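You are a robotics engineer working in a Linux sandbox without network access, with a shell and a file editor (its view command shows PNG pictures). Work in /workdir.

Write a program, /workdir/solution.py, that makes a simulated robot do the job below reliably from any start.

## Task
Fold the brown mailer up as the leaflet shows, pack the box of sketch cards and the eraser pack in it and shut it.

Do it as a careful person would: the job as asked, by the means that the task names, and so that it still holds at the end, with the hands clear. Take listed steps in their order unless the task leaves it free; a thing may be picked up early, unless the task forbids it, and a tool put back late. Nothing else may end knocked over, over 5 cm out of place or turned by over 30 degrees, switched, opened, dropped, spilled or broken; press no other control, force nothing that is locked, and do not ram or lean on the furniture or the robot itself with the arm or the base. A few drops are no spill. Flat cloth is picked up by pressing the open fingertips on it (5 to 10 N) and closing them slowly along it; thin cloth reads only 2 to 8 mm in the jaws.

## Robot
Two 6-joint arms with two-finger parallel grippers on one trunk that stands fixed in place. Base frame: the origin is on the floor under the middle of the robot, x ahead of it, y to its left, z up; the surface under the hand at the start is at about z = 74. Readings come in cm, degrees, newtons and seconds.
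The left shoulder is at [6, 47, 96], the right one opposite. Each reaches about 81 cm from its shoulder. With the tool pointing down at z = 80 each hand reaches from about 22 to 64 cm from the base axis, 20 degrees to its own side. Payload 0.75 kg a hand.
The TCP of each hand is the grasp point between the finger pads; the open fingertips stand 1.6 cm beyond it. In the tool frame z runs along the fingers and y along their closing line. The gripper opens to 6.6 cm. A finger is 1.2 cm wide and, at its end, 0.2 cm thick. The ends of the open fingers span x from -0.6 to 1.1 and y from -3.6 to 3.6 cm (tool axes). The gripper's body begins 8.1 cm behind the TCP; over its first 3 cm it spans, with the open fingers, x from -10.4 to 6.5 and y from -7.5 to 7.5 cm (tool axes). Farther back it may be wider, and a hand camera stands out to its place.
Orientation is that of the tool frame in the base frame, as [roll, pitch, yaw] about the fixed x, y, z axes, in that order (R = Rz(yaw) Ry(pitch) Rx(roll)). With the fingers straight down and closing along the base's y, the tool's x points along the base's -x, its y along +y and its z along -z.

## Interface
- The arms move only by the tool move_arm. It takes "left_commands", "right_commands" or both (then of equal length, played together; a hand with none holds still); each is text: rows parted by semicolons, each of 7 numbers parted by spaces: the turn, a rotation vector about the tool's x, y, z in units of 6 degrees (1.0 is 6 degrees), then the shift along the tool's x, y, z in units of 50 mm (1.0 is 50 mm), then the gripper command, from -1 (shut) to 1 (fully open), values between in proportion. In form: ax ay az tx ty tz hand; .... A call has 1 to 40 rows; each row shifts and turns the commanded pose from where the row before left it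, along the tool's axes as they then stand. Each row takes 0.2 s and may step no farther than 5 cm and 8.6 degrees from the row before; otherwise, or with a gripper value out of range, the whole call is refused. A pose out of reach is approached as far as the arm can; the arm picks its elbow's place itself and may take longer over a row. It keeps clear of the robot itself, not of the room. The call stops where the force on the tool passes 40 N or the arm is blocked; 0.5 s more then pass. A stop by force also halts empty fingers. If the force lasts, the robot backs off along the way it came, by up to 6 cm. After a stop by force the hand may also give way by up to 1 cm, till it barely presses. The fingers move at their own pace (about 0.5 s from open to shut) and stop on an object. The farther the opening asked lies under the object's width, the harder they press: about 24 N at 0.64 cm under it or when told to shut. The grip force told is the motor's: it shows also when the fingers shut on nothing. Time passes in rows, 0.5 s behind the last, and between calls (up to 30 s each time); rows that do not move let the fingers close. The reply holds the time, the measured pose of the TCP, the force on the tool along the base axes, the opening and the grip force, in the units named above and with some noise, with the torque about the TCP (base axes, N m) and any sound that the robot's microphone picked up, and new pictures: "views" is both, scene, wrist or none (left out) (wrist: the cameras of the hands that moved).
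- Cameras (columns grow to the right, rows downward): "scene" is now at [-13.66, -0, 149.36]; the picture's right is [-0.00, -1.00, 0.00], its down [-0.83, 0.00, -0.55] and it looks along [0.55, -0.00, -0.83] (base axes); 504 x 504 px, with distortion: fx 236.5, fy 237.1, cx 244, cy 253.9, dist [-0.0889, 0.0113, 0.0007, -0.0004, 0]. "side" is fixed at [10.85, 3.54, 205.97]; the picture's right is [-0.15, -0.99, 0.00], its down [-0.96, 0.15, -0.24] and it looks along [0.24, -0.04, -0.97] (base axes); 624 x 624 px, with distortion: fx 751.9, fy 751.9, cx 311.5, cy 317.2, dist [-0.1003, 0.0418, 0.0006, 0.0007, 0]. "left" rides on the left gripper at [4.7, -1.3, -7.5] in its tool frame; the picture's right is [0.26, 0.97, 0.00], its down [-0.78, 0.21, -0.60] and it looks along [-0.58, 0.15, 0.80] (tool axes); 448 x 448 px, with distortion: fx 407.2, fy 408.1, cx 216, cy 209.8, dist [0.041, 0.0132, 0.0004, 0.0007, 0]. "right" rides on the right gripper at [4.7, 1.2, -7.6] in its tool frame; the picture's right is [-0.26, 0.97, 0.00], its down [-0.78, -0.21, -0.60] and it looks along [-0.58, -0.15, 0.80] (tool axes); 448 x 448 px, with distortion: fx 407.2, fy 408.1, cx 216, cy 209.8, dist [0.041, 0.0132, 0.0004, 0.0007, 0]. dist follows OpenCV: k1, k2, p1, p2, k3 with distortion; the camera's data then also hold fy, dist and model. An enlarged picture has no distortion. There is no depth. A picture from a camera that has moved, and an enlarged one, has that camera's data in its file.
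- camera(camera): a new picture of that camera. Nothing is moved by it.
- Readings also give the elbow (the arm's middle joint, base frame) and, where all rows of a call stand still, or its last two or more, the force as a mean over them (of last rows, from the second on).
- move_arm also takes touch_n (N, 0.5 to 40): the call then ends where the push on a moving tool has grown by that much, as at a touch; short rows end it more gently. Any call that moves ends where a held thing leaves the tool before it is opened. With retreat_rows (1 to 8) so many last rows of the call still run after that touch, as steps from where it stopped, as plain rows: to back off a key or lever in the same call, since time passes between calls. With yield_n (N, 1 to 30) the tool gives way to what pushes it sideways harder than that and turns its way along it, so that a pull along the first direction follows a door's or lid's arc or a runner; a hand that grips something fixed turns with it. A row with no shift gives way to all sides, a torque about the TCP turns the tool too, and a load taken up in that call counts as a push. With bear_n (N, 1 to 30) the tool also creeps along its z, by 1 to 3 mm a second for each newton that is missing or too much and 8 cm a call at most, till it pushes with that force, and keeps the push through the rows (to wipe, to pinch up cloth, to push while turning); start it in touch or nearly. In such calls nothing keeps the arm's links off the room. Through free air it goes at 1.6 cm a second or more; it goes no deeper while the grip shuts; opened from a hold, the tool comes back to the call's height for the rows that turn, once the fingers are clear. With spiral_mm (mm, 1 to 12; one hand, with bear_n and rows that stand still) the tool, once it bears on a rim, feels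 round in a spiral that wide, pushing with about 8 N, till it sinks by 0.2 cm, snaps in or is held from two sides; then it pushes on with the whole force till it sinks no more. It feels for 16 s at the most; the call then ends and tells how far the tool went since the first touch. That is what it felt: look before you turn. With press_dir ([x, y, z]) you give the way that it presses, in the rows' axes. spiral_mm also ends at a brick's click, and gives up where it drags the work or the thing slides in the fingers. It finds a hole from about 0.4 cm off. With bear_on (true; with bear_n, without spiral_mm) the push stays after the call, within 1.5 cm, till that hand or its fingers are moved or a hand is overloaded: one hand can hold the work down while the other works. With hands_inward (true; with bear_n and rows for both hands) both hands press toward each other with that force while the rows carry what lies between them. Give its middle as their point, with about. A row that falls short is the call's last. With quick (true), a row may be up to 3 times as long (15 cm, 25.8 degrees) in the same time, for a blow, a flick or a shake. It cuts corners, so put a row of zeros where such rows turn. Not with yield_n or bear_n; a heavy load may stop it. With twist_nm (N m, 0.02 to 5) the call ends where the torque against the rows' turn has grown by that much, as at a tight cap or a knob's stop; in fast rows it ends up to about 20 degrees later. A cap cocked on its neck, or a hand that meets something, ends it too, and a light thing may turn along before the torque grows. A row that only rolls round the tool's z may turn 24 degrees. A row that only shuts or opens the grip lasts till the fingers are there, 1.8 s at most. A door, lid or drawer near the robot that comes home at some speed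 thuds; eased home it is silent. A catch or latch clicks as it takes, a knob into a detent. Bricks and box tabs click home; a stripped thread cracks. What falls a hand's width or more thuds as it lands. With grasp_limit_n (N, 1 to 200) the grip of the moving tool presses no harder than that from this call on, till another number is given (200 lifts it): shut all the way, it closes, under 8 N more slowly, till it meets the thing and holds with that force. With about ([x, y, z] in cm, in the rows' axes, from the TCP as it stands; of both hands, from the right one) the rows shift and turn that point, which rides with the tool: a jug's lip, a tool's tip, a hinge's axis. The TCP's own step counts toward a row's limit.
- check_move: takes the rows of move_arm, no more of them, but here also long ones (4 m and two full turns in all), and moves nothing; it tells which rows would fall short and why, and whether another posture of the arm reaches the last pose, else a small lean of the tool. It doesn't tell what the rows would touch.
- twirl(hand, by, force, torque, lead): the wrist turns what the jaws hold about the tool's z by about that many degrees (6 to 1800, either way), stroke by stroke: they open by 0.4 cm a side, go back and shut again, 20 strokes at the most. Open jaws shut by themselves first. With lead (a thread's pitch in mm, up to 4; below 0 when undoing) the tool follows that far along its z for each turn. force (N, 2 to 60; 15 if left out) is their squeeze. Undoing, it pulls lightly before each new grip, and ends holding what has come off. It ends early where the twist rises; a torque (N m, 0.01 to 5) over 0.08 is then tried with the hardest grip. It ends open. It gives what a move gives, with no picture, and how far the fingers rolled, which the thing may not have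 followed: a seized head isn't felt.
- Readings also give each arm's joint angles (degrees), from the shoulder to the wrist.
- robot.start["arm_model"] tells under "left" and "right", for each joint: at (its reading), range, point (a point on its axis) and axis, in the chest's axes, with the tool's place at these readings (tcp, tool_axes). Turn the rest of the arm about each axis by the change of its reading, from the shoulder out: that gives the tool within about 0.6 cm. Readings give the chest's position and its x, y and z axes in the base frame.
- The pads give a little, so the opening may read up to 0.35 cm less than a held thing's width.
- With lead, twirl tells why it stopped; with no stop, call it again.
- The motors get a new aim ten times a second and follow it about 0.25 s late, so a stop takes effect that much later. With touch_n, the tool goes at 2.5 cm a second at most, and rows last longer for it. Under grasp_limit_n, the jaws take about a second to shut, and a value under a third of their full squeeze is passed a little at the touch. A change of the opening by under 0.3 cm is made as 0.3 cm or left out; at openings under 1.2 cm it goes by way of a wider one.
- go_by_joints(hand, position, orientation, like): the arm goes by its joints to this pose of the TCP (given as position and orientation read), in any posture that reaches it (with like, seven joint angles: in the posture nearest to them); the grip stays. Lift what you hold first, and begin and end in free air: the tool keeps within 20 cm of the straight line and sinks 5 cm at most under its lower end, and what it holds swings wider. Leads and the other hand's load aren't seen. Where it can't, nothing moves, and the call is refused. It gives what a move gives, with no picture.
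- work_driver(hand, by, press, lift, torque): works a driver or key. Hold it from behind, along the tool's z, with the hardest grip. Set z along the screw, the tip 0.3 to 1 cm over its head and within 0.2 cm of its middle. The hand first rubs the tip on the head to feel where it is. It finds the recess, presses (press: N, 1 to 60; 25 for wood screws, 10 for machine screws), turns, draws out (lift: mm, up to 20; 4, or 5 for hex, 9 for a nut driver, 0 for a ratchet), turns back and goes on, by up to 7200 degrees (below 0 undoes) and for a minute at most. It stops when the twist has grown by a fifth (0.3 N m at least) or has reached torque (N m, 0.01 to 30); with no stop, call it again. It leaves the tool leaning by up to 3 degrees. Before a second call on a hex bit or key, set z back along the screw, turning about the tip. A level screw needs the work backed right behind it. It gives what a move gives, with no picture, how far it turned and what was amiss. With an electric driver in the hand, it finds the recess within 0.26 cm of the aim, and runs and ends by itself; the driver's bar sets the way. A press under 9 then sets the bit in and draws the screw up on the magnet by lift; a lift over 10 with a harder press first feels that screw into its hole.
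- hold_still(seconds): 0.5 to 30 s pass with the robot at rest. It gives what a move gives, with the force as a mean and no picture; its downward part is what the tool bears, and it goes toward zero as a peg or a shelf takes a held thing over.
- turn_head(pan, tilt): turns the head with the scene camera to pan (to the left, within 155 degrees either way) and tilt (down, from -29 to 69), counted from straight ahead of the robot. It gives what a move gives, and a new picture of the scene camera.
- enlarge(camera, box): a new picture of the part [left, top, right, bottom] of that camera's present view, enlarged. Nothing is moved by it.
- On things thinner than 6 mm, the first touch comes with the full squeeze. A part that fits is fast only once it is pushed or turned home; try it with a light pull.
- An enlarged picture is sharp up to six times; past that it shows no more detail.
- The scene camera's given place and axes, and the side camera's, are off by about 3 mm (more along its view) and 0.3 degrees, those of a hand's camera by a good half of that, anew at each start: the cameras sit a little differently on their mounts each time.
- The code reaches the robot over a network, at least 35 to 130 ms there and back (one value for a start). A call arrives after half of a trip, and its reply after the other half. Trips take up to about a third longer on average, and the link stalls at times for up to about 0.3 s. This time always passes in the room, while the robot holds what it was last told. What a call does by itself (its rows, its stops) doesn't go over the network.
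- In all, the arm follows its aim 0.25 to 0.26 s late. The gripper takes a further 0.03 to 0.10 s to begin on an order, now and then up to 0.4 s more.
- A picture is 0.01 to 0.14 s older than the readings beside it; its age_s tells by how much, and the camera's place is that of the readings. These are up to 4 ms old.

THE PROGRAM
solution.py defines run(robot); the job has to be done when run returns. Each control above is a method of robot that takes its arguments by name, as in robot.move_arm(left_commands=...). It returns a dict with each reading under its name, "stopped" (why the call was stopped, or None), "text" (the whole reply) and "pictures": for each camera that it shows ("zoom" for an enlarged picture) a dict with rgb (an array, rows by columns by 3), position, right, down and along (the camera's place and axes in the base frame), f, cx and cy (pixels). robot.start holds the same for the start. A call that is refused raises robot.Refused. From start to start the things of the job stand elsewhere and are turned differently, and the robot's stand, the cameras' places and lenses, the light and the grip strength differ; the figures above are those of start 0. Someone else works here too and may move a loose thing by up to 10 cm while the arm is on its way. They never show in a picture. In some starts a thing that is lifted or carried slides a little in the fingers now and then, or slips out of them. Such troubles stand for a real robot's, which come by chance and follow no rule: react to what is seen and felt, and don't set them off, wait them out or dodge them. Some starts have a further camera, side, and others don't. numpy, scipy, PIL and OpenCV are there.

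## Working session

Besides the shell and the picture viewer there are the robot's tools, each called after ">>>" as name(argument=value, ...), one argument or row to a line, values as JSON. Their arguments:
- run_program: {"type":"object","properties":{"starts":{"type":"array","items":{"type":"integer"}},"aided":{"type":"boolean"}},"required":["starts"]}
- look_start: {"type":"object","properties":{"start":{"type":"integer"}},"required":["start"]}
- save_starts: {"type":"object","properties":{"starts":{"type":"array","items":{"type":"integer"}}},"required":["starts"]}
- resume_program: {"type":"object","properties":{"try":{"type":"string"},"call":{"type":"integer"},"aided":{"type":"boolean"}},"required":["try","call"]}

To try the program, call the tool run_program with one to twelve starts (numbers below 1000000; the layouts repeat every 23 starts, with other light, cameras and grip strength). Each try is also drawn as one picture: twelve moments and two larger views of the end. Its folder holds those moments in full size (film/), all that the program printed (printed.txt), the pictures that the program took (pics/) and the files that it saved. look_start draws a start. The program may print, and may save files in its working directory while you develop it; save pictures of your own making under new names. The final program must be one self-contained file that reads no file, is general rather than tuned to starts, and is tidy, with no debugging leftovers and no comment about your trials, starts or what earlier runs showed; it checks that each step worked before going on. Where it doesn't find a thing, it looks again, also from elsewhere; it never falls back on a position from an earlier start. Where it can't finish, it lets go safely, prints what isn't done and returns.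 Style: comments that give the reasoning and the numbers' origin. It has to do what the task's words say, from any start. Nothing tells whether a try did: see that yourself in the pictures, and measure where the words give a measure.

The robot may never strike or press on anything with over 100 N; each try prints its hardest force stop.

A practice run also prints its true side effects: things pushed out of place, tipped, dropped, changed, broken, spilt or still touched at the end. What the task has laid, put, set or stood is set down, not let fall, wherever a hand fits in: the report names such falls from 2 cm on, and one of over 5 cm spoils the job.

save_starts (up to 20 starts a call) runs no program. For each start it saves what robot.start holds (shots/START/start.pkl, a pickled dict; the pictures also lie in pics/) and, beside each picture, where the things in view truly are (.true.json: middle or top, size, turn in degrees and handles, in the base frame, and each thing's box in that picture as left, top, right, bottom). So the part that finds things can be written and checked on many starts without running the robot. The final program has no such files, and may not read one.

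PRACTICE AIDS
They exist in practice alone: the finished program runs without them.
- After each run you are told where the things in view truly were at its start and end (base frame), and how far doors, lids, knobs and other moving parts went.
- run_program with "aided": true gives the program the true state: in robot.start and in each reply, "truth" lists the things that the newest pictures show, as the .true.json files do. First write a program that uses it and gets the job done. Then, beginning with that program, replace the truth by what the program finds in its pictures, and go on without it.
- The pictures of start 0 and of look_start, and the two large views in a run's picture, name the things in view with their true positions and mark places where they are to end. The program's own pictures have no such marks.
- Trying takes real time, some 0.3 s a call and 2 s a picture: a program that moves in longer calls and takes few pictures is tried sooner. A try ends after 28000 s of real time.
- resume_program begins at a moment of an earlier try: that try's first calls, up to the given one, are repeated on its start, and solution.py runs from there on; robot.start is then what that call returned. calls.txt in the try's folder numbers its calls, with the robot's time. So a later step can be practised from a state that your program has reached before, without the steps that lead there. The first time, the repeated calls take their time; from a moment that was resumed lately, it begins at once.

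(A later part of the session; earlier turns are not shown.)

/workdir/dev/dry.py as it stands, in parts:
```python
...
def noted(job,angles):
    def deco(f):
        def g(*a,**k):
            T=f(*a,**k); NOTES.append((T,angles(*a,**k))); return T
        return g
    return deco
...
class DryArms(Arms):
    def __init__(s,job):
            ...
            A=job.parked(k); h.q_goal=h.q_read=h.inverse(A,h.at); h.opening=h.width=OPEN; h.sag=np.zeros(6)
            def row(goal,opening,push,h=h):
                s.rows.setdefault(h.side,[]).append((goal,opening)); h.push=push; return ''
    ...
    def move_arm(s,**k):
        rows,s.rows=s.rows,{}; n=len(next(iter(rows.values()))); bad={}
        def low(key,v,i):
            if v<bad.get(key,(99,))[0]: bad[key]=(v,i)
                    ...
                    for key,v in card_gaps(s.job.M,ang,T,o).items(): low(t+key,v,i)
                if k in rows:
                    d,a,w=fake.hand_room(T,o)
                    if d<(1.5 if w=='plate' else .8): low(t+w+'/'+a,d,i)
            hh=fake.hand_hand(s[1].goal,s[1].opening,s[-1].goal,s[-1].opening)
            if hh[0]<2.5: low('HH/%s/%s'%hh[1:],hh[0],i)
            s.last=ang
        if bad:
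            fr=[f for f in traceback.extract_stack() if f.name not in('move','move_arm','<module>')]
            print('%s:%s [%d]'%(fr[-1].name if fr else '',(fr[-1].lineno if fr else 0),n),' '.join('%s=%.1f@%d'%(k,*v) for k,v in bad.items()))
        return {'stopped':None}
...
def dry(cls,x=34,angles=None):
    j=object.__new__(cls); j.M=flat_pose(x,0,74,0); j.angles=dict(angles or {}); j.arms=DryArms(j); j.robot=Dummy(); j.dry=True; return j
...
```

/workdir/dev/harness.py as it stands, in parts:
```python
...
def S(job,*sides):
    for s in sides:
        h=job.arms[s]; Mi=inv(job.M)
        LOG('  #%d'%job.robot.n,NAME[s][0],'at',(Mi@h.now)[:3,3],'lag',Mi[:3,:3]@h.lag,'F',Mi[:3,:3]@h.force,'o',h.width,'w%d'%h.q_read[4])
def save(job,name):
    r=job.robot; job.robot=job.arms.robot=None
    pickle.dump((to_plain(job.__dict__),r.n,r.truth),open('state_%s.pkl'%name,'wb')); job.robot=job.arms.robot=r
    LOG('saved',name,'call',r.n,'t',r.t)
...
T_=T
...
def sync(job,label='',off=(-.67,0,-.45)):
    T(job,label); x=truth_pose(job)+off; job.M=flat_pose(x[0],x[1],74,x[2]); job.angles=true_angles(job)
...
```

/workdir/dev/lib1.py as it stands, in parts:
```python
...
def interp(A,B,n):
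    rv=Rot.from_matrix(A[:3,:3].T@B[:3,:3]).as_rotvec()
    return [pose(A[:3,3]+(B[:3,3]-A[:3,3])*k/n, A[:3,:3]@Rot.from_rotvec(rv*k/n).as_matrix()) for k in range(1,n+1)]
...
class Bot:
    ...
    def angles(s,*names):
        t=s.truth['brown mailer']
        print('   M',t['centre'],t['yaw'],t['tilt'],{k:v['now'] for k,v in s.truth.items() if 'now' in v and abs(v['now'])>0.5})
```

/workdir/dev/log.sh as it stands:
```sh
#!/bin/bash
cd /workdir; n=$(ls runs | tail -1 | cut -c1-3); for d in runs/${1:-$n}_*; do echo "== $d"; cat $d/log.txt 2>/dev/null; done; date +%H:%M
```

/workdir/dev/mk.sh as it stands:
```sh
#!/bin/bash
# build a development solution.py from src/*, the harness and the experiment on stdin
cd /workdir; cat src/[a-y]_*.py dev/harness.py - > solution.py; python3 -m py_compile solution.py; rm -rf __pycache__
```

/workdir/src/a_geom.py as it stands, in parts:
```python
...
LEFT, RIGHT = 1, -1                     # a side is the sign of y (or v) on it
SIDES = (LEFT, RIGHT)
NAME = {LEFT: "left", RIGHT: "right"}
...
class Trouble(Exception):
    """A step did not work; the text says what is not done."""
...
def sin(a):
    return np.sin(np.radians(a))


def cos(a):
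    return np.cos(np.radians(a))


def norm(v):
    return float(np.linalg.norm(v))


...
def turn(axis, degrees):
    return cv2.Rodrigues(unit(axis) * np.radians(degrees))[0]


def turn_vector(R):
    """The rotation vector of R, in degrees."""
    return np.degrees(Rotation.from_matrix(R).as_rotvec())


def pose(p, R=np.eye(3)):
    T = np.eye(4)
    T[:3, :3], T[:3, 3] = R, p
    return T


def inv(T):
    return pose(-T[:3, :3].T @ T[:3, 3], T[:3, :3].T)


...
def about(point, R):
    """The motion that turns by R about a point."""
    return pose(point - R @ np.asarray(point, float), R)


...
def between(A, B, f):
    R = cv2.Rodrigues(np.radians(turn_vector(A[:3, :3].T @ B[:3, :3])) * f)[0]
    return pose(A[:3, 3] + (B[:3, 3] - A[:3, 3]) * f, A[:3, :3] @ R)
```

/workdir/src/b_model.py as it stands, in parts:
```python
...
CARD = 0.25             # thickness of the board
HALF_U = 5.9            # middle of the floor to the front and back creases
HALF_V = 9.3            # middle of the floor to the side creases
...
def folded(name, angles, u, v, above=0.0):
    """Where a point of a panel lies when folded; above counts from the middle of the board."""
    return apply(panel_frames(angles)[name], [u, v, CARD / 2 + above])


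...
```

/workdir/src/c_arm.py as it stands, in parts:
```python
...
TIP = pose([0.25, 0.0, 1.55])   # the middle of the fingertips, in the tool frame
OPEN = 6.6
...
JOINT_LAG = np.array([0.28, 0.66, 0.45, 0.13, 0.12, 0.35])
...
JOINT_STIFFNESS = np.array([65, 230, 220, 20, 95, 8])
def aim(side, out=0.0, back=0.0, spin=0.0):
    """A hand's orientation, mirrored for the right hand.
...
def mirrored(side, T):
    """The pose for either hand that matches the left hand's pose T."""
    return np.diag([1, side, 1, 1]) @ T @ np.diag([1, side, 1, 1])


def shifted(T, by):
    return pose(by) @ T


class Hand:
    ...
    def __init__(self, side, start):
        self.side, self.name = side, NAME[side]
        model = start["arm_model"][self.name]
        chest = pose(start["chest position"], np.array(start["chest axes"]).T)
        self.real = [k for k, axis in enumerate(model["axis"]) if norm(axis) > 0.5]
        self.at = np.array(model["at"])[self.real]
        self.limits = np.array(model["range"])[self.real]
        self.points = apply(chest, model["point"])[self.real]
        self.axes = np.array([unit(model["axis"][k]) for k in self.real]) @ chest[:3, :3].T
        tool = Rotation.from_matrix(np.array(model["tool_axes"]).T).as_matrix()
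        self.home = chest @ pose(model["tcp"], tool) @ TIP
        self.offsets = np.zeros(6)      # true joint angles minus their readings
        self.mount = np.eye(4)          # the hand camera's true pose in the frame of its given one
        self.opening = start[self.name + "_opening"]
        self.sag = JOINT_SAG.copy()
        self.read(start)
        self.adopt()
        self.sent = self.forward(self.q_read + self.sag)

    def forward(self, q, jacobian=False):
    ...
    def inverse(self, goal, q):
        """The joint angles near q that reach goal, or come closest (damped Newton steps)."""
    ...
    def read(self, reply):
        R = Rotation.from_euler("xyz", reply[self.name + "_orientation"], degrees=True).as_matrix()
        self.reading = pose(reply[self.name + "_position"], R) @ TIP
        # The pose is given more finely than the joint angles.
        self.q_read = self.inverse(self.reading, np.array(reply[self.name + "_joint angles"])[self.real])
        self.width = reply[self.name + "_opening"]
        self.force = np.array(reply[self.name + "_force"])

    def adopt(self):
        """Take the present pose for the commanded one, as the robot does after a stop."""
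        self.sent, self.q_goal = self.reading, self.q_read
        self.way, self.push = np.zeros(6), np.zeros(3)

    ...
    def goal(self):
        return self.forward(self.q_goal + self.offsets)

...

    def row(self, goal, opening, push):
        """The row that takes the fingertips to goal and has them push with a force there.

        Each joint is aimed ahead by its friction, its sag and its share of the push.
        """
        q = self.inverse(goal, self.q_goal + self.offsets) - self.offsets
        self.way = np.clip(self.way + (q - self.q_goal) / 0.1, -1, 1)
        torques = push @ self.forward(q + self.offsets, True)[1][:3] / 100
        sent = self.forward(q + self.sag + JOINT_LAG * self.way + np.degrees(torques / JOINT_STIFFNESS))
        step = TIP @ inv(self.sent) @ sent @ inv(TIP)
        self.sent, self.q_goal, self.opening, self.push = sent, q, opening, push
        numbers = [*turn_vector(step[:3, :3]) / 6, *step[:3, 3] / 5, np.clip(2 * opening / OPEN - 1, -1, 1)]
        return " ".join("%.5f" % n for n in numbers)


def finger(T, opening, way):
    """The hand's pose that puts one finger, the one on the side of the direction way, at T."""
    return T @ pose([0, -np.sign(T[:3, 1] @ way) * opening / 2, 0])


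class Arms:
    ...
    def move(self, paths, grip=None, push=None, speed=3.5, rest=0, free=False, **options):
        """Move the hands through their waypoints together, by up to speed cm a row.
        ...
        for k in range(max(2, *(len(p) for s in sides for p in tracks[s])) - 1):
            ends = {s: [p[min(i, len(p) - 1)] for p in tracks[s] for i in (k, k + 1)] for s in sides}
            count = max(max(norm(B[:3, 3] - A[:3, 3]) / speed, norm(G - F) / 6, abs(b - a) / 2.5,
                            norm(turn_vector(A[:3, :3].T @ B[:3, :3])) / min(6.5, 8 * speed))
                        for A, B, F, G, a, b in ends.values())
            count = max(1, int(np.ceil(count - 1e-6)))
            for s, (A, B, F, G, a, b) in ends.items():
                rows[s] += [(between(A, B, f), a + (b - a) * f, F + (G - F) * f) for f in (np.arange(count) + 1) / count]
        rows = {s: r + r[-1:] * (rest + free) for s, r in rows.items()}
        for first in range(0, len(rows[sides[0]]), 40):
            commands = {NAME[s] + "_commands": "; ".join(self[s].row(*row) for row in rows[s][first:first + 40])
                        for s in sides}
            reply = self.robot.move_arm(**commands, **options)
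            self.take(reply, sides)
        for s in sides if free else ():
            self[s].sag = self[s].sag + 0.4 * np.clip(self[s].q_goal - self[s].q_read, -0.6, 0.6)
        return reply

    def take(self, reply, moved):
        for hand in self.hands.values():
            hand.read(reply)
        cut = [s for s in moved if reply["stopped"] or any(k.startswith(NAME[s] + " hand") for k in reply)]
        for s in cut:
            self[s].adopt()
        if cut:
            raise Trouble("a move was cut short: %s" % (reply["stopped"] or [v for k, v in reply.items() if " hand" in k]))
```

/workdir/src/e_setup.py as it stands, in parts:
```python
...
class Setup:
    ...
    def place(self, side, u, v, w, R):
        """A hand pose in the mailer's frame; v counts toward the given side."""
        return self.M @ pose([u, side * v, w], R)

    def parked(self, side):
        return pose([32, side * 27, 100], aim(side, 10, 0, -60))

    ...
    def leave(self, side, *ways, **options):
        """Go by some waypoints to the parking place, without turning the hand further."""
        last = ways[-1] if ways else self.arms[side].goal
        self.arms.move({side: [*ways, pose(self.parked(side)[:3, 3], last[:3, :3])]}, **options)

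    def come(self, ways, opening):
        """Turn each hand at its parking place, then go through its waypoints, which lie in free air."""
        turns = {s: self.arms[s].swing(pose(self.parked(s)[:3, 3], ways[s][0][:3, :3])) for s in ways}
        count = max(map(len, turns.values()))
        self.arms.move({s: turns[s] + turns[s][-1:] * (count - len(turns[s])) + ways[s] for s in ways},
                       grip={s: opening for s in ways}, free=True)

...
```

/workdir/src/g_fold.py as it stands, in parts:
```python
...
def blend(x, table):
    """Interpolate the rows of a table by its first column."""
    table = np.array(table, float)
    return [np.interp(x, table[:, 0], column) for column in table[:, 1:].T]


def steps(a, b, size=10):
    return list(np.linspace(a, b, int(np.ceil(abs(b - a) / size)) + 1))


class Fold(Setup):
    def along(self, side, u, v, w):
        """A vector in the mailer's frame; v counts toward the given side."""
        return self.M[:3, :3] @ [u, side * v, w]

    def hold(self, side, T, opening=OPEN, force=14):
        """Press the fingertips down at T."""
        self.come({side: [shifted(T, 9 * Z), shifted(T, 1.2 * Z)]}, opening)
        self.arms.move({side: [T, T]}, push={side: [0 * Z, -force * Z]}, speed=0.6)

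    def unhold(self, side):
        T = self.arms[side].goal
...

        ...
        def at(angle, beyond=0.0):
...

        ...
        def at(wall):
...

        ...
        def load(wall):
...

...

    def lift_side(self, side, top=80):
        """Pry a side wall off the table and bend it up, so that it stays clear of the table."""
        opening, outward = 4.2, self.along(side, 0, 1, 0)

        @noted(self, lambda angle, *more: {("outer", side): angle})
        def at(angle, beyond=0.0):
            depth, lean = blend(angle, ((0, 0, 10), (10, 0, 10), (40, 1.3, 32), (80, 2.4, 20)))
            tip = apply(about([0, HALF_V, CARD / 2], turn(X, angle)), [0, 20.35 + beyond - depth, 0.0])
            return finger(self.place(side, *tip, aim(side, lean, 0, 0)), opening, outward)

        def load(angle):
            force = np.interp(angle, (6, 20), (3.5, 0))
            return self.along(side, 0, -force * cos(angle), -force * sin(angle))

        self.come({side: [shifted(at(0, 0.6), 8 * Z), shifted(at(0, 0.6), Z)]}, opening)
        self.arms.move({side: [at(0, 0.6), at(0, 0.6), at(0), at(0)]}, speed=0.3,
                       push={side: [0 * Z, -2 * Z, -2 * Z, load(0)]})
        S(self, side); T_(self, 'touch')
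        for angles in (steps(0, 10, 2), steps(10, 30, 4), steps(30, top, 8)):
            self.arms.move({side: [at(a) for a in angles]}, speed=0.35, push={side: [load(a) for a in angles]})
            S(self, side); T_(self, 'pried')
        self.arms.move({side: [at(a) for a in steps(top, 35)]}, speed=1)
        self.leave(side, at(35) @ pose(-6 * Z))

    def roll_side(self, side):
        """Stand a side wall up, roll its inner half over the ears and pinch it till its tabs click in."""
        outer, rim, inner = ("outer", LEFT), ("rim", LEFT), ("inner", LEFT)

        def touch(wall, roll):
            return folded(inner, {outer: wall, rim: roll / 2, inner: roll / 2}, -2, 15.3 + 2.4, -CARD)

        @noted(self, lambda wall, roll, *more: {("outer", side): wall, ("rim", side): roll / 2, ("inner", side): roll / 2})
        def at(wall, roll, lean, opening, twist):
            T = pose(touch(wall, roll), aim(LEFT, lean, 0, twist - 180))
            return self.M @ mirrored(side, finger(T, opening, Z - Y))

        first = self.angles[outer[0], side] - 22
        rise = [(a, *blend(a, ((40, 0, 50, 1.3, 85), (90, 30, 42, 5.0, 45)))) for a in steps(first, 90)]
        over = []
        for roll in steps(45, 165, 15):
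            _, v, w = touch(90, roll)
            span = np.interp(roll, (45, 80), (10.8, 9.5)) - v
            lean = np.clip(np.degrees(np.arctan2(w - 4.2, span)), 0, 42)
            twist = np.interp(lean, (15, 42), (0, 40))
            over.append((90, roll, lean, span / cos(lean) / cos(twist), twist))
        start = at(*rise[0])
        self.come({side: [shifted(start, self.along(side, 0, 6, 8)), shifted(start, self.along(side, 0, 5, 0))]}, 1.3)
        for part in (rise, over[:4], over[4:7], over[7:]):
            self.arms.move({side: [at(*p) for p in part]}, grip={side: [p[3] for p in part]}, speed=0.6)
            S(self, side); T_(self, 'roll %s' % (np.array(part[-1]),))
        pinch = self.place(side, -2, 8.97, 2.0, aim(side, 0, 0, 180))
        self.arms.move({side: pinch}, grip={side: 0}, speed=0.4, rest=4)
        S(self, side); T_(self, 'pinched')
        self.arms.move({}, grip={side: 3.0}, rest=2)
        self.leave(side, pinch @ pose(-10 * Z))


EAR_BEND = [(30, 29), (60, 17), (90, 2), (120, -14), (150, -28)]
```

```bash
cd /workdir && dev/log.sh | cut -c1-170
```

```text
== runs/034_start2
  #148 l at [-5.07  7.04  2.74] lag [-0.27 -0.34  0.27] F [-0.35  1.79 -3.7 ] o 2.32 w33
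T#149 swept [41.8, -0.1, 74.1] -2.0 tilt 0 BEr=-16 BEl=-16 FEr=-16 FEl=144 back=90 front=84
  #150 l at [-5.17  6.94  2.85] lag [-0.17 -0.24  0.16] F [-0.37  2.39  0.6 ] o 0.53 w34
T#151 flat [41.8, -0.1, 74.1] -2.0 tilt 0 BEr=-16 BEl=-16 FEr=-16 FEl=172 back=90 front=94
  #155 l at [5.63 7.06 2.77] lag [-0.19 -0.36  0.26] F [-4.72  3.97  3.4 ] o 2.28 w48
T#156 swept [41.8, -0.1, 74.1] -2.0 tilt 0 BEr=-16 BEl=140 FEr=-16 FEl=92 back=85 front=88
  #157 l at [5.97 7.05 2.83] lag [-0.53 -0.35  0.2 ] F [0.33 2.31 0.8 ] o 0.53 w48
T#158 flat [41.8, -0.1, 74.1] -2.0 tilt 0 BEr=-16 BEl=172 FEr=-16 FEl=92 back=92 front=88
T#162 ears [41.7, -0.2, 74.1] -2.0 tilt 0 BEr=-16? BEl=96? FEr=-16 FEl=92 back=89? front=88?
  #168 r at [-5.16 -7.13  2.74] lag [-0.36  0.43  0.29] F [ 0.19 -2.09 -4.  ] o 2.28 w26
T#169 swept [42.0, -0.4, 74.1] -2.0 tilt 0 BEr=-16 BEl=96 FEr=144 FEl=92 back=89 front=84
  #170 r at [-5.28 -7.01  2.8 ] lag [-0.24  0.31  0.23] F [-0.94 -3.65  0.2 ] o 0.53 w26
T#171 flat [42.0, -0.4, 74.1] -2.0 tilt 0 BEr=-16 BEl=96 FEr=172 FEl=92 back=89 front=91
  #175 r at [ 5.74 -7.18  2.84] lag [-0.27  0.48  0.19] F [-4.27 -3.09  3.5 ] o 2.28 w44
T#176 swept [42.1, -0.4, 74.1] -1.0 tilt 0 BEr=140 BEl=96 FEr=93 FEl=92 back=83 front=88
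  #177 r at [ 6.01 -7.2   2.91] lag [-0.53  0.5   0.12] F [-2.19 -4.7   1.3 ] o 0.51 w44
T#178 flat [42.0, -0.4, 74.1] -2.0 tilt 0 BEr=172 BEl=96 FEr=93 FEl=92 back=91 front=88
T#182 ears [42.0, -0.5, 74.1] -2.0 tilt 0 BEr=95 BEl=96? FEr=93 FEl=92 back=88? front=88?
saved e1 call 182 t 472.1
  #187 l at [-0.22 18.35  0.38] lag [ 0.22 -0.07 -0.02] F [-7.13 10.42  6.1 ] o 4.32 w40
T#188 touch [42.1, -0.4, 74.1] -2.0 tilt 0 BEr=95 BEl=96 FEr=93 FEl=92 back=88 front=88
  #189 l at [-0.22 18.27  1.91] lag [ 0.22 -0.14  0.37] F [-1.9   4.83 -2.9 ] o 4.26 w42
T#190 pried [42.1, -0.4, 74.1] -2.0 tilt 0 BEr=95 BEl=96 FEr=93 FEl=92 Inl=3 Oul=5 Rml=4 back=88 front=88
  #191 l at [ 0.05 16.3   5.92] lag [-0.05 -0.03  0.06] F [ 4.79 -2.11 -2.4 ] o 4.16 w40
T#192 pried [42.1, -0.4, 74.1] -2.0 tilt 0 BEr=95 BEl=96 FEr=93 FEl=92 back=88 front=88
  #193 l at [0.03 9.03 9.36] lag [-0.03 -0.08 -0.02] F [-5.42  2.78 -0.5 ] o 4.16 w49
T#194 pried [42.2, -0.4, 74.1] -2.0 tilt 0 BEr=95 BEl=96 FEr=93 FEl=92 back=88 front=88
T#197 lifted [42.2, -0.4, 74.1] -2.0 tilt 0 BEr=95 BEl=96 FEr=93 FEl=92 back=88 front=88
saved l1 call 197 t 511.4
05:14
```

```bash
cd /workdir && python3 - <<'EOF'
s=open('src/g_fold.py').read()
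s=s.replace("def lift_side(self, side, top=80):","def lift_side(self, side, top=64):")
s=s.replace("depth, lean = blend(angle, ((0, 0, 10), (10, 0, 10), (40, 1.3, 32), (80, 2.4, 20)))","depth, lean = blend(angle, ((0, 0, 8), (15, 0.05, 8), (30, 0.25, 10), (64, 0.9, 15)))")
s=s.replace("            force = np.interp(angle, (6, 20), (3.5, 0))\n","            force = 3.5\n")
s=s.replace('''        self.arms.move({side: [at(a) for a in steps(top, 35)]}, speed=1)
        self.leave(side, at(35) @ pose(-6 * Z))''','''        self.arms.move({side: [at(top, 1.5), at(top - 20, 2.5)]}, push={side: 0 * Z}, speed=0.6)
        self.leave(side, shifted(at(top - 20, 2.5), 5 * Z))''')
s=s.replace("for angles in (steps(0, 10, 2), steps(10, 30, 4), steps(30, top, 8)):","for angles in (steps(0, 10, 2), steps(10, 30, 4), steps(30, 46, 4), steps(46, top, 4)):")
open('src/g_fold.py','w').write(s)
EOF
dev/mk.sh <<'EOF'
def run(robot):
    j=load(robot,Fold,'034','e1')
    for s in SIDES:
        j.hold(-s,j.place(-s,-1.7,3.4,CARD,aim(-s,20,-8,90)),0)
        j.lift_side(s); sync(j,'lifted'); save(j,'l%d'%s)
        if j.angles['outer',s]<10: j.unhold(-s); continue
        j.angles['outer',s]=max(j.angles['outer',s]+j.angles['rim',s]*.5,24)
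        j.roll_side(s); j.unhold(-s)
        sync(j,'rolled'); save(j,'r%d'%s)
        if j.angles['outer',s]<80: return
EOF
```

```text
(no output)
```

>>> resume_program(
  try="034_start2",
  call=182,
  aided=true,
)

```text
start 2: the program crashed; ended at 558 s after 36 calls; force stops 1, the hardest at 44 N; side effects: mailer is still touched; picture: runs/035_start2/film.png
truly, at the start (base frame, cm): brown mailer middle [36.1, 1.2, 74.1], turned -97.0 degrees; box of sketch cards middle [46.7, -21.0, 74.9], turned 114.0 degrees; brown mailer inside top [36.5, 1.1, 74.3], turned -97.0 degrees; eraser pack middle [49.8, 29.0, 74.9], turned 160.0 degrees; brown mailer right wall top middle [34.3, -13.7, 74.1], turned to 0.0 degrees (shut 90.0, open 0.0); brown mailer right outer wall middle [34.7, -10.7, 74.1], turned to -0.0 degrees (shut 90.0, open 0.0); brown mailer right inner wall middle [34.0, -16.6, 74.1], turned to 0.0 degrees (shut 90.0, open 0.0); brown mailer right front ear middle [26.3, -9.3, 74.1], turned to -0.0 degrees (shut 90.0, open 0.0); brown mailer right back ear middle [43.1, -11.3, 74.1], turned to 0.0 degrees (shut 90.0, open 0.0); brown mailer left front ear middle [29.1, 13.7, 74.1], turned to -0.0 degrees (shut 90.0, open 0.0); brown mailer left outer wall middle [37.5, 13.1, 74.1], turned to -0.0 degrees (shut 90.0, open 0.0); brown mailer left wall top middle [37.9, 16.1, 74.1], turned to 0.0 degrees (shut 90.0, open 0.0); brown mailer front wall middle [27.6, 2.2, 74.1], turned to 0.0 degrees (shut 90.0, open 0.0); brown mailer left inner wall middle [38.2, 19.0, 74.1], turned to 0.0 degrees (shut 90.0, open 0.0); brown mailer back wall middle [44.6, 0.2, 74.1], turned to -0.0 degrees (shut 90.0, open 0.0);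 brown mailer right lid wing middle [51.9, -10.9, 74.1], turned to 0.0 degrees (shut 90.0, open 0.0)
truly, at the end (base frame, cm): brown mailer middle [42.2, -0.4, 74.1], turned -92.0 degrees; box of sketch cards middle [42.7, -41.8, 74.9], turned 87.0 degrees; brown mailer inside top [42.6, -0.4, 74.3], turned -92.0 degrees; eraser pack middle [28.0, 29.7, 74.9], turned 161.0 degrees; brown mailer left front ear middle [39.1, 8.6, 76.8], turned to 92.1 degrees (shut 90.0, open 0.0); brown mailer front wall middle [36.2, -0.2, 76.8], turned to 87.5 degrees (shut 90.0, open 0.0); brown mailer left back ear middle [45.9, 8.2, 76.8], turned to 96.1 degrees (shut 90.0, open 0.0); brown mailer right inner wall middle [41.6, -17.7, 77.2], turned to 0.3 degrees (shut 90.0, open 0.0); brown mailer left outer wall middle [42.6, 11.6, 74.2], turned to 0.1 degrees (shut 90.0, open 0.0); brown mailer back wall middle [48.2, -0.6, 76.8], turned to 87.7 degrees (shut 90.0, open 0.0); brown mailer right wall top middle [41.7, -15.1, 75.8], turned to 10.2 degrees (shut 90.0, open 0.0); brown mailer left wall top middle [42.7, 14.6, 74.2], turned to 3.6 degrees (shut 90.0, open 0.0); brown mailer right outer wall middle [41.8, -12.2, 74.9], turned to 16.7 degrees (shut 90.0, open 0.0); brown mailer lid middle [48.5, -0.6, 85.2], turned to 0.1 degrees (shut 90.0, open 0.0); brown mailer right front ear middle [38.4, -9.1, 76.8], turned to 92.9 degrees (shut 90.0, open 0.0); brown mailer left lid wing middle [48.9, 9.5, 85.3], turned to 0.0 degrees (shut 90.0, open 0.0)
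truly, parts that move: brown mailer right wall top turns from 90 (shut) to 0 (open) degrees: 0 at the start, 0 to 26.8 on the way, 10.2 at the end; brown mailer right outer wall turns from 90 (shut) to 0 (open) degrees: -0 at the start, -0 to 43.1 on the way, 16.7 at the end; brown mailer right inner wall turns from 90 (shut) to 0 (open) degrees: 0 at the start, 0 to 14.1 on the way, 0.3 at the end; brown mailer right front ear turns from 90 (shut) to 0 (open) degrees: -0 at the start, -16.4 to 172 on the way, 92.9 at the end; brown mailer right back ear turns from 90 (shut) to 0 (open) degrees: 0 at the start, -16.4 to 172 on the way, 94.7 at the end; brown mailer left front ear turns from 90 (shut) to 0 (open) degrees: -0 at the start, -15.8 to 172 on the way, 92.1 at the end; brown mailer left outer wall turns from 90 (shut) to 0 (open) degrees: -0 at the start, -0 to 13.4 on the way, 0.1 at the end; brown mailer left wall top turns from 90 (shut) to 0 (open) degrees: 0 at the start, 0 to 17.9 on the way, 3.6 at the end
Traceback (most recent call last):
  File "solution.py", line 928, in run
    j.roll_side(s); j.unhold(-s)
    ~~~~~~~~~~~^^^
  File "solution.py", line 826, in roll_side
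    self.arms.move({side: [at(*p) for p in part]}, grip={side: [p[3] for p in part]}, speed=0.6)
    ~~~~~~~~~~~~~~^^^^^^^^^^^^^^^^^^^^^^^^^^^^^^^^^^^^^^^^^^^^^^^^^^^^^^^^^^^^^^^^^^^^^^^^^^^^^^
  File "solution.py", line 338, in move
    self.take(reply, sides)
    ~~~~~~~~~^^^^^^^^^^^^^^
  File "solution.py", line 350, in take
    raise Trouble("a move was cut short: %s" % (reply["stopped"] or [v for k, v in reply.items() if " hand" in k]))
<run_path>.Trouble: a move was cut short: stopped in row 5 (right hand): the force on the tool passed its limit at 44 N (the readings are from after the stop); the commanded pose is now the measured one
```

```bash
cd /workdir && dev/log.sh | cut -c1-190
```

```text
== runs/035_start2
  #187 l at [-0.07 18.39  0.29] lag [ 0.07 -0.12 -0.  ] F [-5.99  9.47  4.2 ] o 4.3 w42
T#188 touch [42.1, -0.3, 74.1] -2.0 tilt 0 BEr=95 BEl=96 FEr=93 FEl=92 back=88 front=88
  #189 l at [-0.05 18.28  1.86] lag [ 0.04 -0.19  0.34] F [-1.44  6.05 -2.1 ] o 4.28 w44
T#190 pried [42.1, -0.4, 74.1] -2.0 tilt 0 BEr=95 BEl=96 FEr=93 FEl=92 Inl=4 Oul=4 Rml=4 back=88 front=88
  #191 l at [-0.01 16.75  5.6 ] lag [ 0.01 -0.11  0.19] F [-0.6   4.88 -1.6 ] o 4.26 w48
T#192 pried [42.1, -0.4, 74.1] -2.0 tilt 0 BEr=95 BEl=96 FEr=93 FEl=92 Inl=14 Oul=13 Rml=18 back=88 front=88
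  #193 l at [-0.59 14.05  7.71] lag [0.58 0.58 0.33] F [ 0.16  1.01 -2.9 ] o 4.16 w50
T#194 pried [42.1, -0.4, 74.1] -2.0 tilt 0 BEr=95 BEl=96 FEr=93 FEl=92 Inl=-2 Rml=4 back=88 front=88
  #195 l at [-0.43 11.59  9.28] lag [0.43 0.24 0.46] F [-4.95  3.6   0.5 ] o 4.16 w52
T#196 pried [42.1, -0.3, 74.1] -2.0 tilt 0 BEr=95 BEl=96 FEr=93 FEl=92 Inl=-2 Rml=4 back=88 front=88
T#199 lifted [42.1, -0.3, 74.1] -2.0 tilt 0 BEr=95 BEl=96 FEr=93 FEl=92 Inl=-2? Rml=4? back=88 front=88
saved l1 call 199 t 511.4
  #204 r at [ -0.08 -18.17   0.28] lag [ 0.08 -0.1   0.01] F [-3.32 -8.85  2.7 ] o 4.35 w37
T#205 touch [42.2, -0.4, 74.1] -2.0 tilt 0 BEr=95 BEl=96 FEr=93 FEl=92 Inl=-2? Rml=4 back=88 front=88
  #206 r at [ -0.09 -18.06   1.9 ] lag [ 0.08 -0.03  0.31] F [ 0.35 -3.59 -2.5 ] o 4.32 w39
T#207 pried [42.2, -0.4, 74.1] -2.0 tilt 0 BEr=95 BEl=96 FEr=93 FEl=92 Inr=3 Inl=-2? Our=5 Rmr=4 Rml=4 back=88 front=88
  #208 r at [ -0.1  -16.8    5.41] lag [0.1  0.15 0.38] F [ 1.14 -3.35 -2.3 ] o 4.3 w44
T#209 pried [42.2, -0.4, 74.1] -2.0 tilt 0 BEr=95 BEl=96 FEr=93 FEl=92 Inr=12 Inl=-2? Our=16 Rmr=13 Rml=4 back=88 front=88
  #210 r at [ -0.12 -14.78   7.56] lag [0.12 0.15 0.47] F [-1.28 -2.76 -1.6 ] o 4.3 w46
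T#211 pried [42.2, -0.4, 74.1] -2.0 tilt 0 BEr=95 BEl=96 FEr=93 FEl=92 Inr=14 Inl=-2? Our=24 Rmr=26 Rml=4 back=88 front=88
  #212 r at [ -0.08 -12.08   9.15] lag [0.08 0.25 0.59] F [-1.9  -4.79  1.4 ] o 4.28 w48
T#213 pried [42.2, -0.4, 74.1] -2.0 tilt 0 BEr=95 BEl=96 FEr=93 FEl=92 Inr=12 Inl=-2? Our=43 Rmr=27 Rml=4 back=88 front=88
T#216 lifted [42.2, -0.4, 74.1] -2.0 tilt 0 BEr=95 BEl=96 FEr=93 FEl=92 Inl=-2 Our=17 Rmr=10? Rml=4 back=88 front=88
saved l-1 call 216 t 549.6
   >> stopped in row 5 (right hand): the force on the tool passed its limit at 44 N (the readings are from after the stop); the commanded pose is now the measured one
05:19
```

```bash
cd /workdir && python3 - <<'EOF'
s=open('src/g_fold.py').read()
a=s.index("    def lift_side("); b=s.index("    def roll_side(")
s=s[:a]+'''    def lift_side(self, side, top=85):
        """Bend a side wall up, so that it stays well clear of the table.

        The other hand tilts the blank by its front wall, to let a finger in under the edge.
        """
        other, opening = -side, 3.5

        @noted(self, lambda angle, *more: {("outer", side): angle})
        def at(angle, beyond=0.0):
            radius, lean = blend(angle, ((0, 9.9, 42), (40, 8.8, 40), (85, 8.5, 25)))
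            tip = [-3.2, HALF_V + (radius + beyond) * cos(angle), max(0.4, radius * sin(angle))]
            return finger(self.place(side, *tip, aim(side, lean, 0, 0)), opening, -Z)

        wall = self.place(other, -HALF_U, 2.5, 2.8, aim(other, 10, 0, 90))
        tilted = shifted(about(wall[:3, 3], turn(self.along(side, side, 0, 0), 3)) @ wall, 1.5 * Z)
        self.come({other: [shifted(wall, 8 * Z), wall], side: [shifted(at(0, 2.6), 8 * Z), at(0, 2.6)]}, opening)
        self.arms.move({}, grip={other: 0}, rest=2)
        self.arms.move({other: tilted}, speed=0.4)
        S(self, side, other); T_(self, 'tilted')
        self.arms.move({side: at(0)}, speed=0.5)
        self.arms.move({side: [at(10), at(20)], other: wall}, push={other: [0 * Z, -6 * Z]}, speed=0.5)
        S(self, side, other); T_(self, 'under')
        self.arms.move({side: [at(a) for a in steps(20, top)]}, speed=0.8)
        S(self, side, other); T_(self, 'top')
        self.arms.move({side: [at(a) for a in steps(top, 30)] + [at(30) @ pose(-5 * Z)]}, speed=1.5)
        self.arms.move({}, grip={other: opening}, push={other: 0 * Z}, rest=1)
        self.arms.move({s: [shifted(self.arms[s].goal, 8 * Z), pose(self.parked(s)[:3, 3], self.arms[s].goal[:3, :3])]
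                        for s in SIDES})

'''+s[b:]
open('src/g_fold.py','w').write(s)
EOF
dev/dry.py <<'EOF'
A={'front':88,'back':88,**{(n,s):92 for n in('front ear','back ear') for s in SIDES}}
for x in (38,41.2):
  print(x)
  j=dry(Fold,x,A); j.lift_side(LEFT)
EOF
dev/mk.sh <<'EOF'
def run(robot):
    j=load(robot,Fold,'034','e1')
    for s in SIDES:
        j.lift_side(s); sync(j,'lifted'); save(j,'l%d'%s)
        if j.angles['outer',s]<28: return
        j.hold(-s,j.place(-s,-1.7,3.4,CARD,aim(-s,20,-8,90)),0)
        j.roll_side(s); j.unhold(-s)
        sync(j,'rolled'); save(j,'r%d'%s)
        if j.angles['outer',s]<80: return
EOF
```

```text
38
lift_side:794 [4] r:front/f=-0.2@2
lift_side:795 [4] r:front/f=-0.2@2
lift_side:797 [6] r:front/f=-0.2@0
lift_side:798 [7] r:front/f=-0.2@0 l:Inl/f=-0.3@6
lift_side:800 [15] l:Inl/f=-0.5@2 r:front/f=-0.2@0
lift_side:802 [11] r:front/f=-0.2@0 l:Inl/f=-0.5@6
41.2
lift_side:794 [4] r:front/f=-0.2@2
lift_side:795 [4] r:front/f=-0.2@2
lift_side:797 [6] r:front/f=-0.2@0
lift_side:798 [7] r:front/f=-0.2@0 l:Inl/f=-0.3@6
lift_side:800 [15] l:Inl/f=-0.5@2 r:front/f=-0.2@0
lift_side:802 [11] r:front/f=-0.2@0 l:Inl/f=-0.5@6
```

>>> resume_program(
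  try="034_start2",
  call=182,
  aided=true,
)

```text
start 2: the program crashed; ended at 532 s after 29 calls; force stops 0; side effects: mailer is still touched; mailer left inner is still touched; picture: runs/036_start2/film.png
truly, at the start (base frame, cm): brown mailer middle [36.1, 1.2, 74.1], turned -97.0 degrees; box of sketch cards middle [46.7, -21.0, 74.9], turned 114.0 degrees; brown mailer inside top [36.5, 1.1, 74.3], turned -97.0 degrees; eraser pack middle [49.8, 29.0, 74.9], turned 160.0 degrees; brown mailer right wall top middle [34.3, -13.7, 74.1], turned to 0.0 degrees (shut 90.0, open 0.0); brown mailer right outer wall middle [34.7, -10.7, 74.1], turned to -0.0 degrees (shut 90.0, open 0.0); brown mailer right inner wall middle [34.0, -16.6, 74.1], turned to 0.0 degrees (shut 90.0, open 0.0); brown mailer right front ear middle [26.3, -9.3, 74.1], turned to -0.0 degrees (shut 90.0, open 0.0); brown mailer right back ear middle [43.1, -11.3, 74.1], turned to 0.0 degrees (shut 90.0, open 0.0); brown mailer left front ear middle [29.1, 13.7, 74.1], turned to -0.0 degrees (shut 90.0, open 0.0); brown mailer left outer wall middle [37.5, 13.1, 74.1], turned to -0.0 degrees (shut 90.0, open 0.0); brown mailer left wall top middle [37.9, 16.1, 74.1], turned to 0.0 degrees (shut 90.0, open 0.0); brown mailer front wall middle [27.6, 2.2, 74.1], turned to 0.0 degrees (shut 90.0, open 0.0); brown mailer left inner wall middle [38.2, 19.0, 74.1], turned to 0.0 degrees (shut 90.0, open 0.0); brown mailer back wall middle [44.6, 0.2, 74.1], turned to -0.0 degrees (shut 90.0, open 0.0); brown mailer right lid wing middle [51.9, -10.9, 74.1], turned to 0.0 degrees (shut 90.0, open 0.0)
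truly, at the end (base frame, cm): brown mailer middle [42.3, -0.4, 74.1], turned -92.0 degrees; box of sketch cards middle [42.7, -41.8, 74.9], turned 87.0 degrees; brown mailer inside top [42.7, -0.4, 74.3], turned -92.0 degrees; eraser pack middle [28.0, 29.7, 74.9], turned 161.0 degrees; brown mailer left wall top middle [42.6, 8.8, 79.5], turned to 91.2 degrees (shut 90.0, open 0.0); brown mailer left inner wall middle [42.5, 6.5, 77.7], turned to 44.7 degrees (shut 90.0, open 0.0); brown mailer left front ear middle [39.3, 8.7, 76.7], turned to 89.4 degrees (shut 90.0, open 0.0); brown mailer left outer wall middle [42.6, 9.0, 76.8], turned to 87.6 degrees (shut 90.0, open 0.0); brown mailer right front ear middle [38.6, -9.2, 76.7], turned to 92.8 degrees (shut 90.0, open 0.0); brown mailer front wall middle [36.4, -0.2, 76.8], turned to 90.0 degrees (shut 90.0, open 0.0); brown mailer left back ear middle [46.0, 8.5, 76.8], turned to 89.4 degrees (shut 90.0, open 0.0); brown mailer right back ear middle [45.4, -9.3, 76.8], turned to 94.7 degrees (shut 90.0, open 0.0); brown mailer right outer wall middle [41.8, -12.4, 74.2], turned to 0.9 degrees (shut 90.0, open 0.0); brown mailer back wall middle [48.3, -0.7, 76.8], turned to 87.3 degrees (shut 90.0, open 0.0); brown mailer left lid wing middle [49.1, 9.5, 85.3], turned to 0.0 degrees (shut 90.0, open 0.0); brown mailer right wall top middle [41.7, -15.4, 74.2], turned to 0.2 degrees (shut 90.0, open 0.0)
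truly, parts that move: brown mailer right wall top turns from 90 (shut) to 0 (open) degrees: 0 at the start, 0 to 0.3 on the way, 0.2 at the end; brown mailer right outer wall turns from 90 (shut) to 0 (open) degrees: -0 at the start, -0 to 1.9 on the way, 0.9 at the end; brown mailer right inner wall turns from 90 (shut) to 0 (open) degrees: 0 at the start, 0 to 0.1 on the way, 0.1 at the end; brown mailer right front ear turns from 90 (shut) to 0 (open) degrees: -0 at the start, -0 to 92.9 on the way, 92.8 at the end; brown mailer right back ear turns from 90 (shut) to 0 (open) degrees: 0 at the start, 0 to 94.7 on the way, 94.7 at the end; brown mailer left front ear turns from 90 (shut) to 0 (open) degrees: -0 at the start, -0 to 94.9 on the way, 89.4 at the end; brown mailer left outer wall turns from 90 (shut) to 0 (open) degrees: -0 at the start, -0 to 90.7 on the way, 87.6 at the end; brown mailer left wall top turns from 90 (shut) to 0 (open) degrees: 0 at the start, 0 to 99.2 on the way, 91.2 at the end
Traceback (most recent call last):
  File "solution.py", line 932, in run
    j.roll_side(s); j.unhold(-s)
    ~~~~~~~~~~~^^^
  File "solution.py", line 837, in roll_side
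    self.leave(side, pinch @ pose(-10 * Z))
    ~~~~~~~~~~^^^^^^^^^^^^^^^^^^^^^^^^^^^^^
  File "solution.py", line 551, in leave
    self.arms.move({side: [*ways, pose(self.parked(side)[:3, 3], last[:3, :3])]}, **options)
    ~~~~~~~~~~~~~~^^^^^^^^^^^^^^^^^^^^^^^^^^^^^^^^^^^^^^^^^^^^^^^^^^^^^^^^^^^^^^^^^^^^^^^^^^
  File "solution.py", line 337, in move
    reply = self.robot.move_arm(**commands, **options)
  File "solution.py", line 860, in f
    s.n+=1; r=getattr(s._r,name)(**k); s.note(r); return r
              ~~~~~~~~~~~~~~~~~~^^^^^
Refused: row 1 steps farther than a row can; nothing moved
```

```bash
cd /workdir && dev/log.sh | cut -c1-190
```

```text
== runs/036_start2
  #186 l at [-3.07 20.43  1.65] lag [-0.13  0.07 -0.08] F [-3.29  2.27  3.5 ] o 3.47 w40
  #186 r at [-5.91 -2.74  3.89] lag [0.01 0.24 0.41] F [ 3.24  4.03 -2.5 ] o 0.21 w44
T#187 tilted [42.0, -0.5, 75.1] -2.0 tilt 5 BEr=95 BEl=96 FEr=93 FEl=92 Our=2 back=87 front=86
  #189 l at [-3.08 16.86  4.26] lag [-0.12 -0.09  0.09] F [-0.35  1.19 -4.5 ] o 3.5 w38
  #189 r at [-5.79 -2.61  2.71] lag [-0.11  0.11  0.09] F [-2.6  -4.91  6.9 ] o 0.21 w46
T#190 under [42.2, -0.5, 74.2] -2.0 tilt 0 BEr=95 BEl=96 FEr=93 FEl=92 Inl=7 Our=1 Oul=16 Rml=8 back=87 front=90
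  #191 l at [-2.95  8.72  9.23] lag [-0.25 -0.26 -0.03] F [-4.21  5.03  1.2 ] o 3.5 w41
  #191 r at [-5.8  -2.61  2.71] lag [-0.1   0.11  0.09] F [-1.46 -3.46  7.3 ] o 0.21 w46
T#192 top [42.2, -0.5, 74.1] -2.0 tilt 0 BEr=95 BEl=96 FEr=93 FEl=92 Inl=6 Our=1 Oul=80 Rml=7 back=87 front=90
T#196 lifted [42.2, -0.5, 74.1] -2.0 tilt 0 BEr=95? BEl=96? FEr=93 FEl=92 Inl=1 Our=1 Oul=38 Rml=1 back=87? front=90?
saved l1 call 196 t 501.2
  #200 l at [-3.29 10.03  7.03] lag [-0.48 -0.56  0.09] F [-3.64  5.76  2.1 ] o 5.06 w35
T#201 roll [90. 30. 42.  5. 45.] [42.3, -0.4, 74.1] -2.0 tilt 0 BEr=95 BEl=96 FEr=93 FEl=92 Inl=10 Our=1 Oul=91 Rml=12 back=87 front=90
  #202 l at [-2.41  8.29  5.42] lag [-0.5  -0.32 -0.23] F [-3.94  5.74  4.4 ] o 4.07 w33
T#203 roll [90.   90.   32.97  4.08 26.62] [42.3, -0.4, 74.1] -2.0 tilt 0 BEr=95 BEl=96 FEr=93 FEl=95 Inl=11 Our=1 Oul=91 Rml=64 back=87 front=90
  #204 l at [-1.56  8.14  4.63] lag [-0.44  0.02 -0.43] F [-3.89  4.64  4.2 ] o 2.71 w60
T#205 roll [ 90.   135.     0.07   2.67   0.  ] [42.3, -0.4, 74.1] -2.0 tilt 0 BEr=95 BEl=95 FEr=93 FEl=94 Inl=14 Our=1 Oul=91 Rml=99 back=87 front=90
  #206 l at [-1.53  8.58  4.06] lag [-0.47  0.06 -0.76] F [1.39 0.16 9.9 ] o 1.75 w59
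T#207 roll [ 90.   165.     0.     1.71   0.  ] [42.3, -0.4, 74.1] -2.0 tilt 0 BEr=95 BEl=93 FEr=93 FEl=94 Inl=49 Our=1 Oul=91 Rml=99 back=87 front=90
  #208 l at [-1.51  8.71  3.97] lag [-0.49  0.26 -1.97] F [-5.95  6.06 26.6 ] o 1.4 w58
T#209 pinched [42.3, -0.4, 74.1] -2.0 tilt 0 BEr=95 BEl=92 FEr=93 FEl=92 Inl=60 Our=1 Oul=90 Rml=98 back=87 front=90
05:23
```

```bash
cd /workdir && python3 - <<'EOF'
s=open('src/c_arm.py').read()
a=s.index("    def row(self, goal, opening, push):"); b=s.index("def finger(")
s=s[:a]+'''    def command(self, goal, opening, push):
        """The pose to ask for, so that the fingertips get to goal and push with a force there.

        Each joint is aimed ahead by its friction, its sag and its share of the push.
        """
        q = self.inverse(goal, self.q_goal + self.offsets) - self.offsets
        self.way = np.clip(self.way + (q - self.q_goal) / 0.1, -1, 1)
        torques = push @ self.forward(q + self.offsets, True)[1][:3] / 100
        self.q_goal, self.opening, self.push = q, opening, push
        return self.forward(q + self.sag + JOINT_LAG * self.way + np.degrees(torques / JOINT_STIFFNESS))


def row(A, B, opening):
    """The row of move_arm that takes the fingertips from A to B."""
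    step = TIP @ inv(A) @ B @ inv(TIP)
    return [*turn_vector(step[:3, :3]) / 6, *step[:3, 3] / 5, np.clip(2 * opening / OPEN - 1, -1, 1)]


'''+s[b:]
a=s.index("        rows = {s: r + r[-1:] * (rest + free)"); b=s.index("        for s in sides if free else ():")
s=s[:a]+'''        reply = self.play({s: r + r[-1:] * (rest + free) for s, r in rows.items()}, options)
'''+s[b:]
s=s.replace('''    def take(self, reply, moved):''','''    def play(self, stages, options):
        """Send stages (pose, opening, push) as rows, 40 to a call; a row may span 5 cm and 8.6 degrees."""
        sides, rows = list(stages), []
        for stage in zip(*stages.values()):
            legs = [(rows[-1][k][0] if rows else self[s].sent, self[s].command(*stage[k]), stage[k][1])
                    for k, s in enumerate(sides)]
            parts = 1 + int(max(max(norm(r[:3]) / 1.4, norm(r[3:6]) / 0.97) for r in (row(*leg) for leg in legs)))
            rows += [[(between(A, B, (n + 1) / parts), opening) for A, B, opening in legs] for n in range(parts)]
        for first in range(0, len(rows), 40):
            batch, commands = rows[first:first + 40], {}
            for k, s in enumerate(sides):
                starts = [self[s].sent] + [r[k][0] for r in batch]
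                commands[NAME[s] + "_commands"] = "; ".join(
                    " ".join("%.5f" % n for n in row(A, *r[k])) for A, r in zip(starts, batch))
            try:
                reply = self.robot.move_arm(**commands, **options)
            except self.robot.Refused as refusal:
                for s in sides:
                    self[s].adopt(self[s].sent)
                raise Trouble("a move was refused: %s" % refusal)
            for k, s in enumerate(sides):
                self[s].sent = batch[-1][k][0]
            self.take(reply, sides)
        return reply

    def take(self, reply, moved):''')
s=s.replace('''    def adopt(self):
        """Take the present pose for the commanded one, as the robot does after a stop."""
        self.sent, self.q_goal = self.reading, self.q_read
''','''    def adopt(self, sent):
        """Go on from the present pose; sent is the pose that the robot takes for commanded."""
        self.sent, self.q_goal = sent, self.q_read
''')
s=s.replace('''        self.adopt()
        self.sent = self.forward(self.q_read + self.sag)''','''        self.adopt(self.forward(self.q_read + self.sag))''')
s=s.replace("            self[s].adopt()\n","            self[s].adopt(self[s].reading)\n")
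open('src/c_arm.py','w').write(s)

s=open('dev/dry.py').read()
a=s.index("            def row(goal"); b=s.index("        def low(key")
s=s[:a]+'''    def play(s,rows,options):
        rows={k:[x[:2] for x in r] for k,r in rows.items()}; n=len(next(iter(rows.values()))); bad={}
'''+s[b:]
s=s.replace("('move','move_arm','<module>')","('move','play','<module>')")
open('dev/dry.py','w').write(s)

s=open('src/g_fold.py').read()
a=s.index("    def roll_side("); b=s.index("\n\nEAR_BEND =")
s=s[:a]+'''    def roll_side(self, side):
        """Stand a side wall up, roll its inner half over the ears and pinch it till its tabs click in.

        The upper finger leads the inner wall round; from half way the lower one holds the outer wall upright.
        """
        def creases(wall, roll, side=LEFT):
            rim = np.interp(roll, (0, 20, 113, 180), (0, 11, 99, 95))       # the rim's crease gives first
            return {("outer", side): wall, ("rim", side): rim, ("inner", side): roll - rim}

        def touch(wall, roll):
            return folded(("inner", LEFT), creases(wall, roll), -2.4, 15.3 + 4.1, -CARD)

        @noted(self, lambda wall, roll, *more: creases(wall, roll, side))
        def at(wall, roll, lean, twist, opening):
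            T = pose(touch(wall, roll), aim(LEFT, lean, 0, twist - 180))
            return self.M @ mirrored(side, finger(T, opening, Z - Y))

        first = self.angles["outer", side] - 12
        way = [(a, *blend(a, ((first, 0, 50, 85, 1.3), (first + 20, 15, 48, 75, 1.3), (90, 20, 36, 40, 6.0))))
               for a in steps(first, 90)]
        for roll in steps(35, 165, 13):
            _, v, w = touch(90, roll)
            lean = np.clip(np.degrees(np.arctan2(w - 3.2, 9.5 - v)), 0, 30)
            twist = np.interp(lean, (15, 30), (0, 24))
            way.append((90, roll, lean, twist, 6.0 if roll < 75 else min(6.2, (9.5 - v) / cos(lean) / cos(twist))))
        start = at(*way[0])
        self.come({side: [shifted(start, self.along(side, 0, 5, 8)), shifted(start, self.along(side, 0, 4, 0))]}, 1.3)
        for part in (way[:-11], way[-11:-6], way[-6:-3], way[-3:]):
            # The lower finger has to rub down the outer wall, against about 7 N.
            self.arms.move({side: [at(*p) for p in part]}, grip={side: [p[-1] for p in part]}, speed=0.6,
                           push={side: [-np.interp(p[1], (90, 135), (0, 7)) * Z for p in part]})
            S(self, side); T_(self, 'roll %s' % (np.array(part[-1]),))
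        pinch = self.place(side, -2.4, 8.97, 1.3, aim(side, 0, 0, 180))
        self.arms.move({side: pinch}, grip={side: 0}, speed=0.4, rest=4)
        S(self, side); T_(self, 'pinched')
        self.arms.move({}, grip={side: 3.0}, push={side: 0 * Z}, rest=2)
        self.leave(side, pinch @ pose(-10 * Z))
'''+s[b:]
open('src/g_fold.py','w').write(s)
EOF
dev/dry.py <<'EOF'
A={'front':88,'back':88,**{(n,s):92 for n in('front ear','back ear') for s in SIDES},('outer',1):38}
for x in (38,41.2):
  print(x)
  j=dry(Fold,x,A); j.hold(RIGHT,j.place(RIGHT,-1.7,3.4,CARD,aim(RIGHT,20,-8,90)),0); j.roll_side(LEFT)
EOF
dev/mk.sh <<'EOF'
def run(robot):
    j=load(robot,Fold,'036','l1')
    for s in SIDES:
        if s<0: j.lift_side(s); sync(j,'lifted'); save(j,'l%d'%s)
        if j.angles['outer',s]<28: return
        j.hold(-s,j.place(-s,-1.7,3.4,CARD,aim(-s,20,-8,90)),0)
        j.roll_side(s); j.unhold(-s)
        sync(j,'rolled'); save(j,'r%d'%s)
        if j.angles['outer',s]<80: return
EOF
```

```text
38
roll_side:858 [30] l:Inl/f=-0.0@8
roll_side:858 [10] HH/rail/cam=0.5@9
roll_side:858 [5] HH/rail/cam=0.6@0
roll_side:862 [6] l:Oul/f=-0.4@2 l:Rml/f=-0.2@2 l:Inl/f=-0.6@2 HH/rail/cam=1.5@0 l:FEl/f=-0.1@2
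roll_side:864 [4] l:Inl/f=-0.2@0 HH/rail/cam=1.7@0
leave:573 [10] HH/rail/cam=2.2@0
41.2
roll_side:858 [30] l:Inl/f=-0.0@8
roll_side:858 [10] HH/rail/cam=0.5@9
roll_side:858 [5] HH/rail/cam=0.6@0
roll_side:862 [6] l:Oul/f=-0.4@2 l:Rml/f=-0.2@2 l:Inl/f=-0.6@2 HH/rail/cam=1.5@0 l:FEl/f=-0.1@2
roll_side:864 [4] l:Inl/f=-0.2@0 HH/rail/cam=1.7@0
leave:573 [10] HH/rail/cam=2.2@0
```

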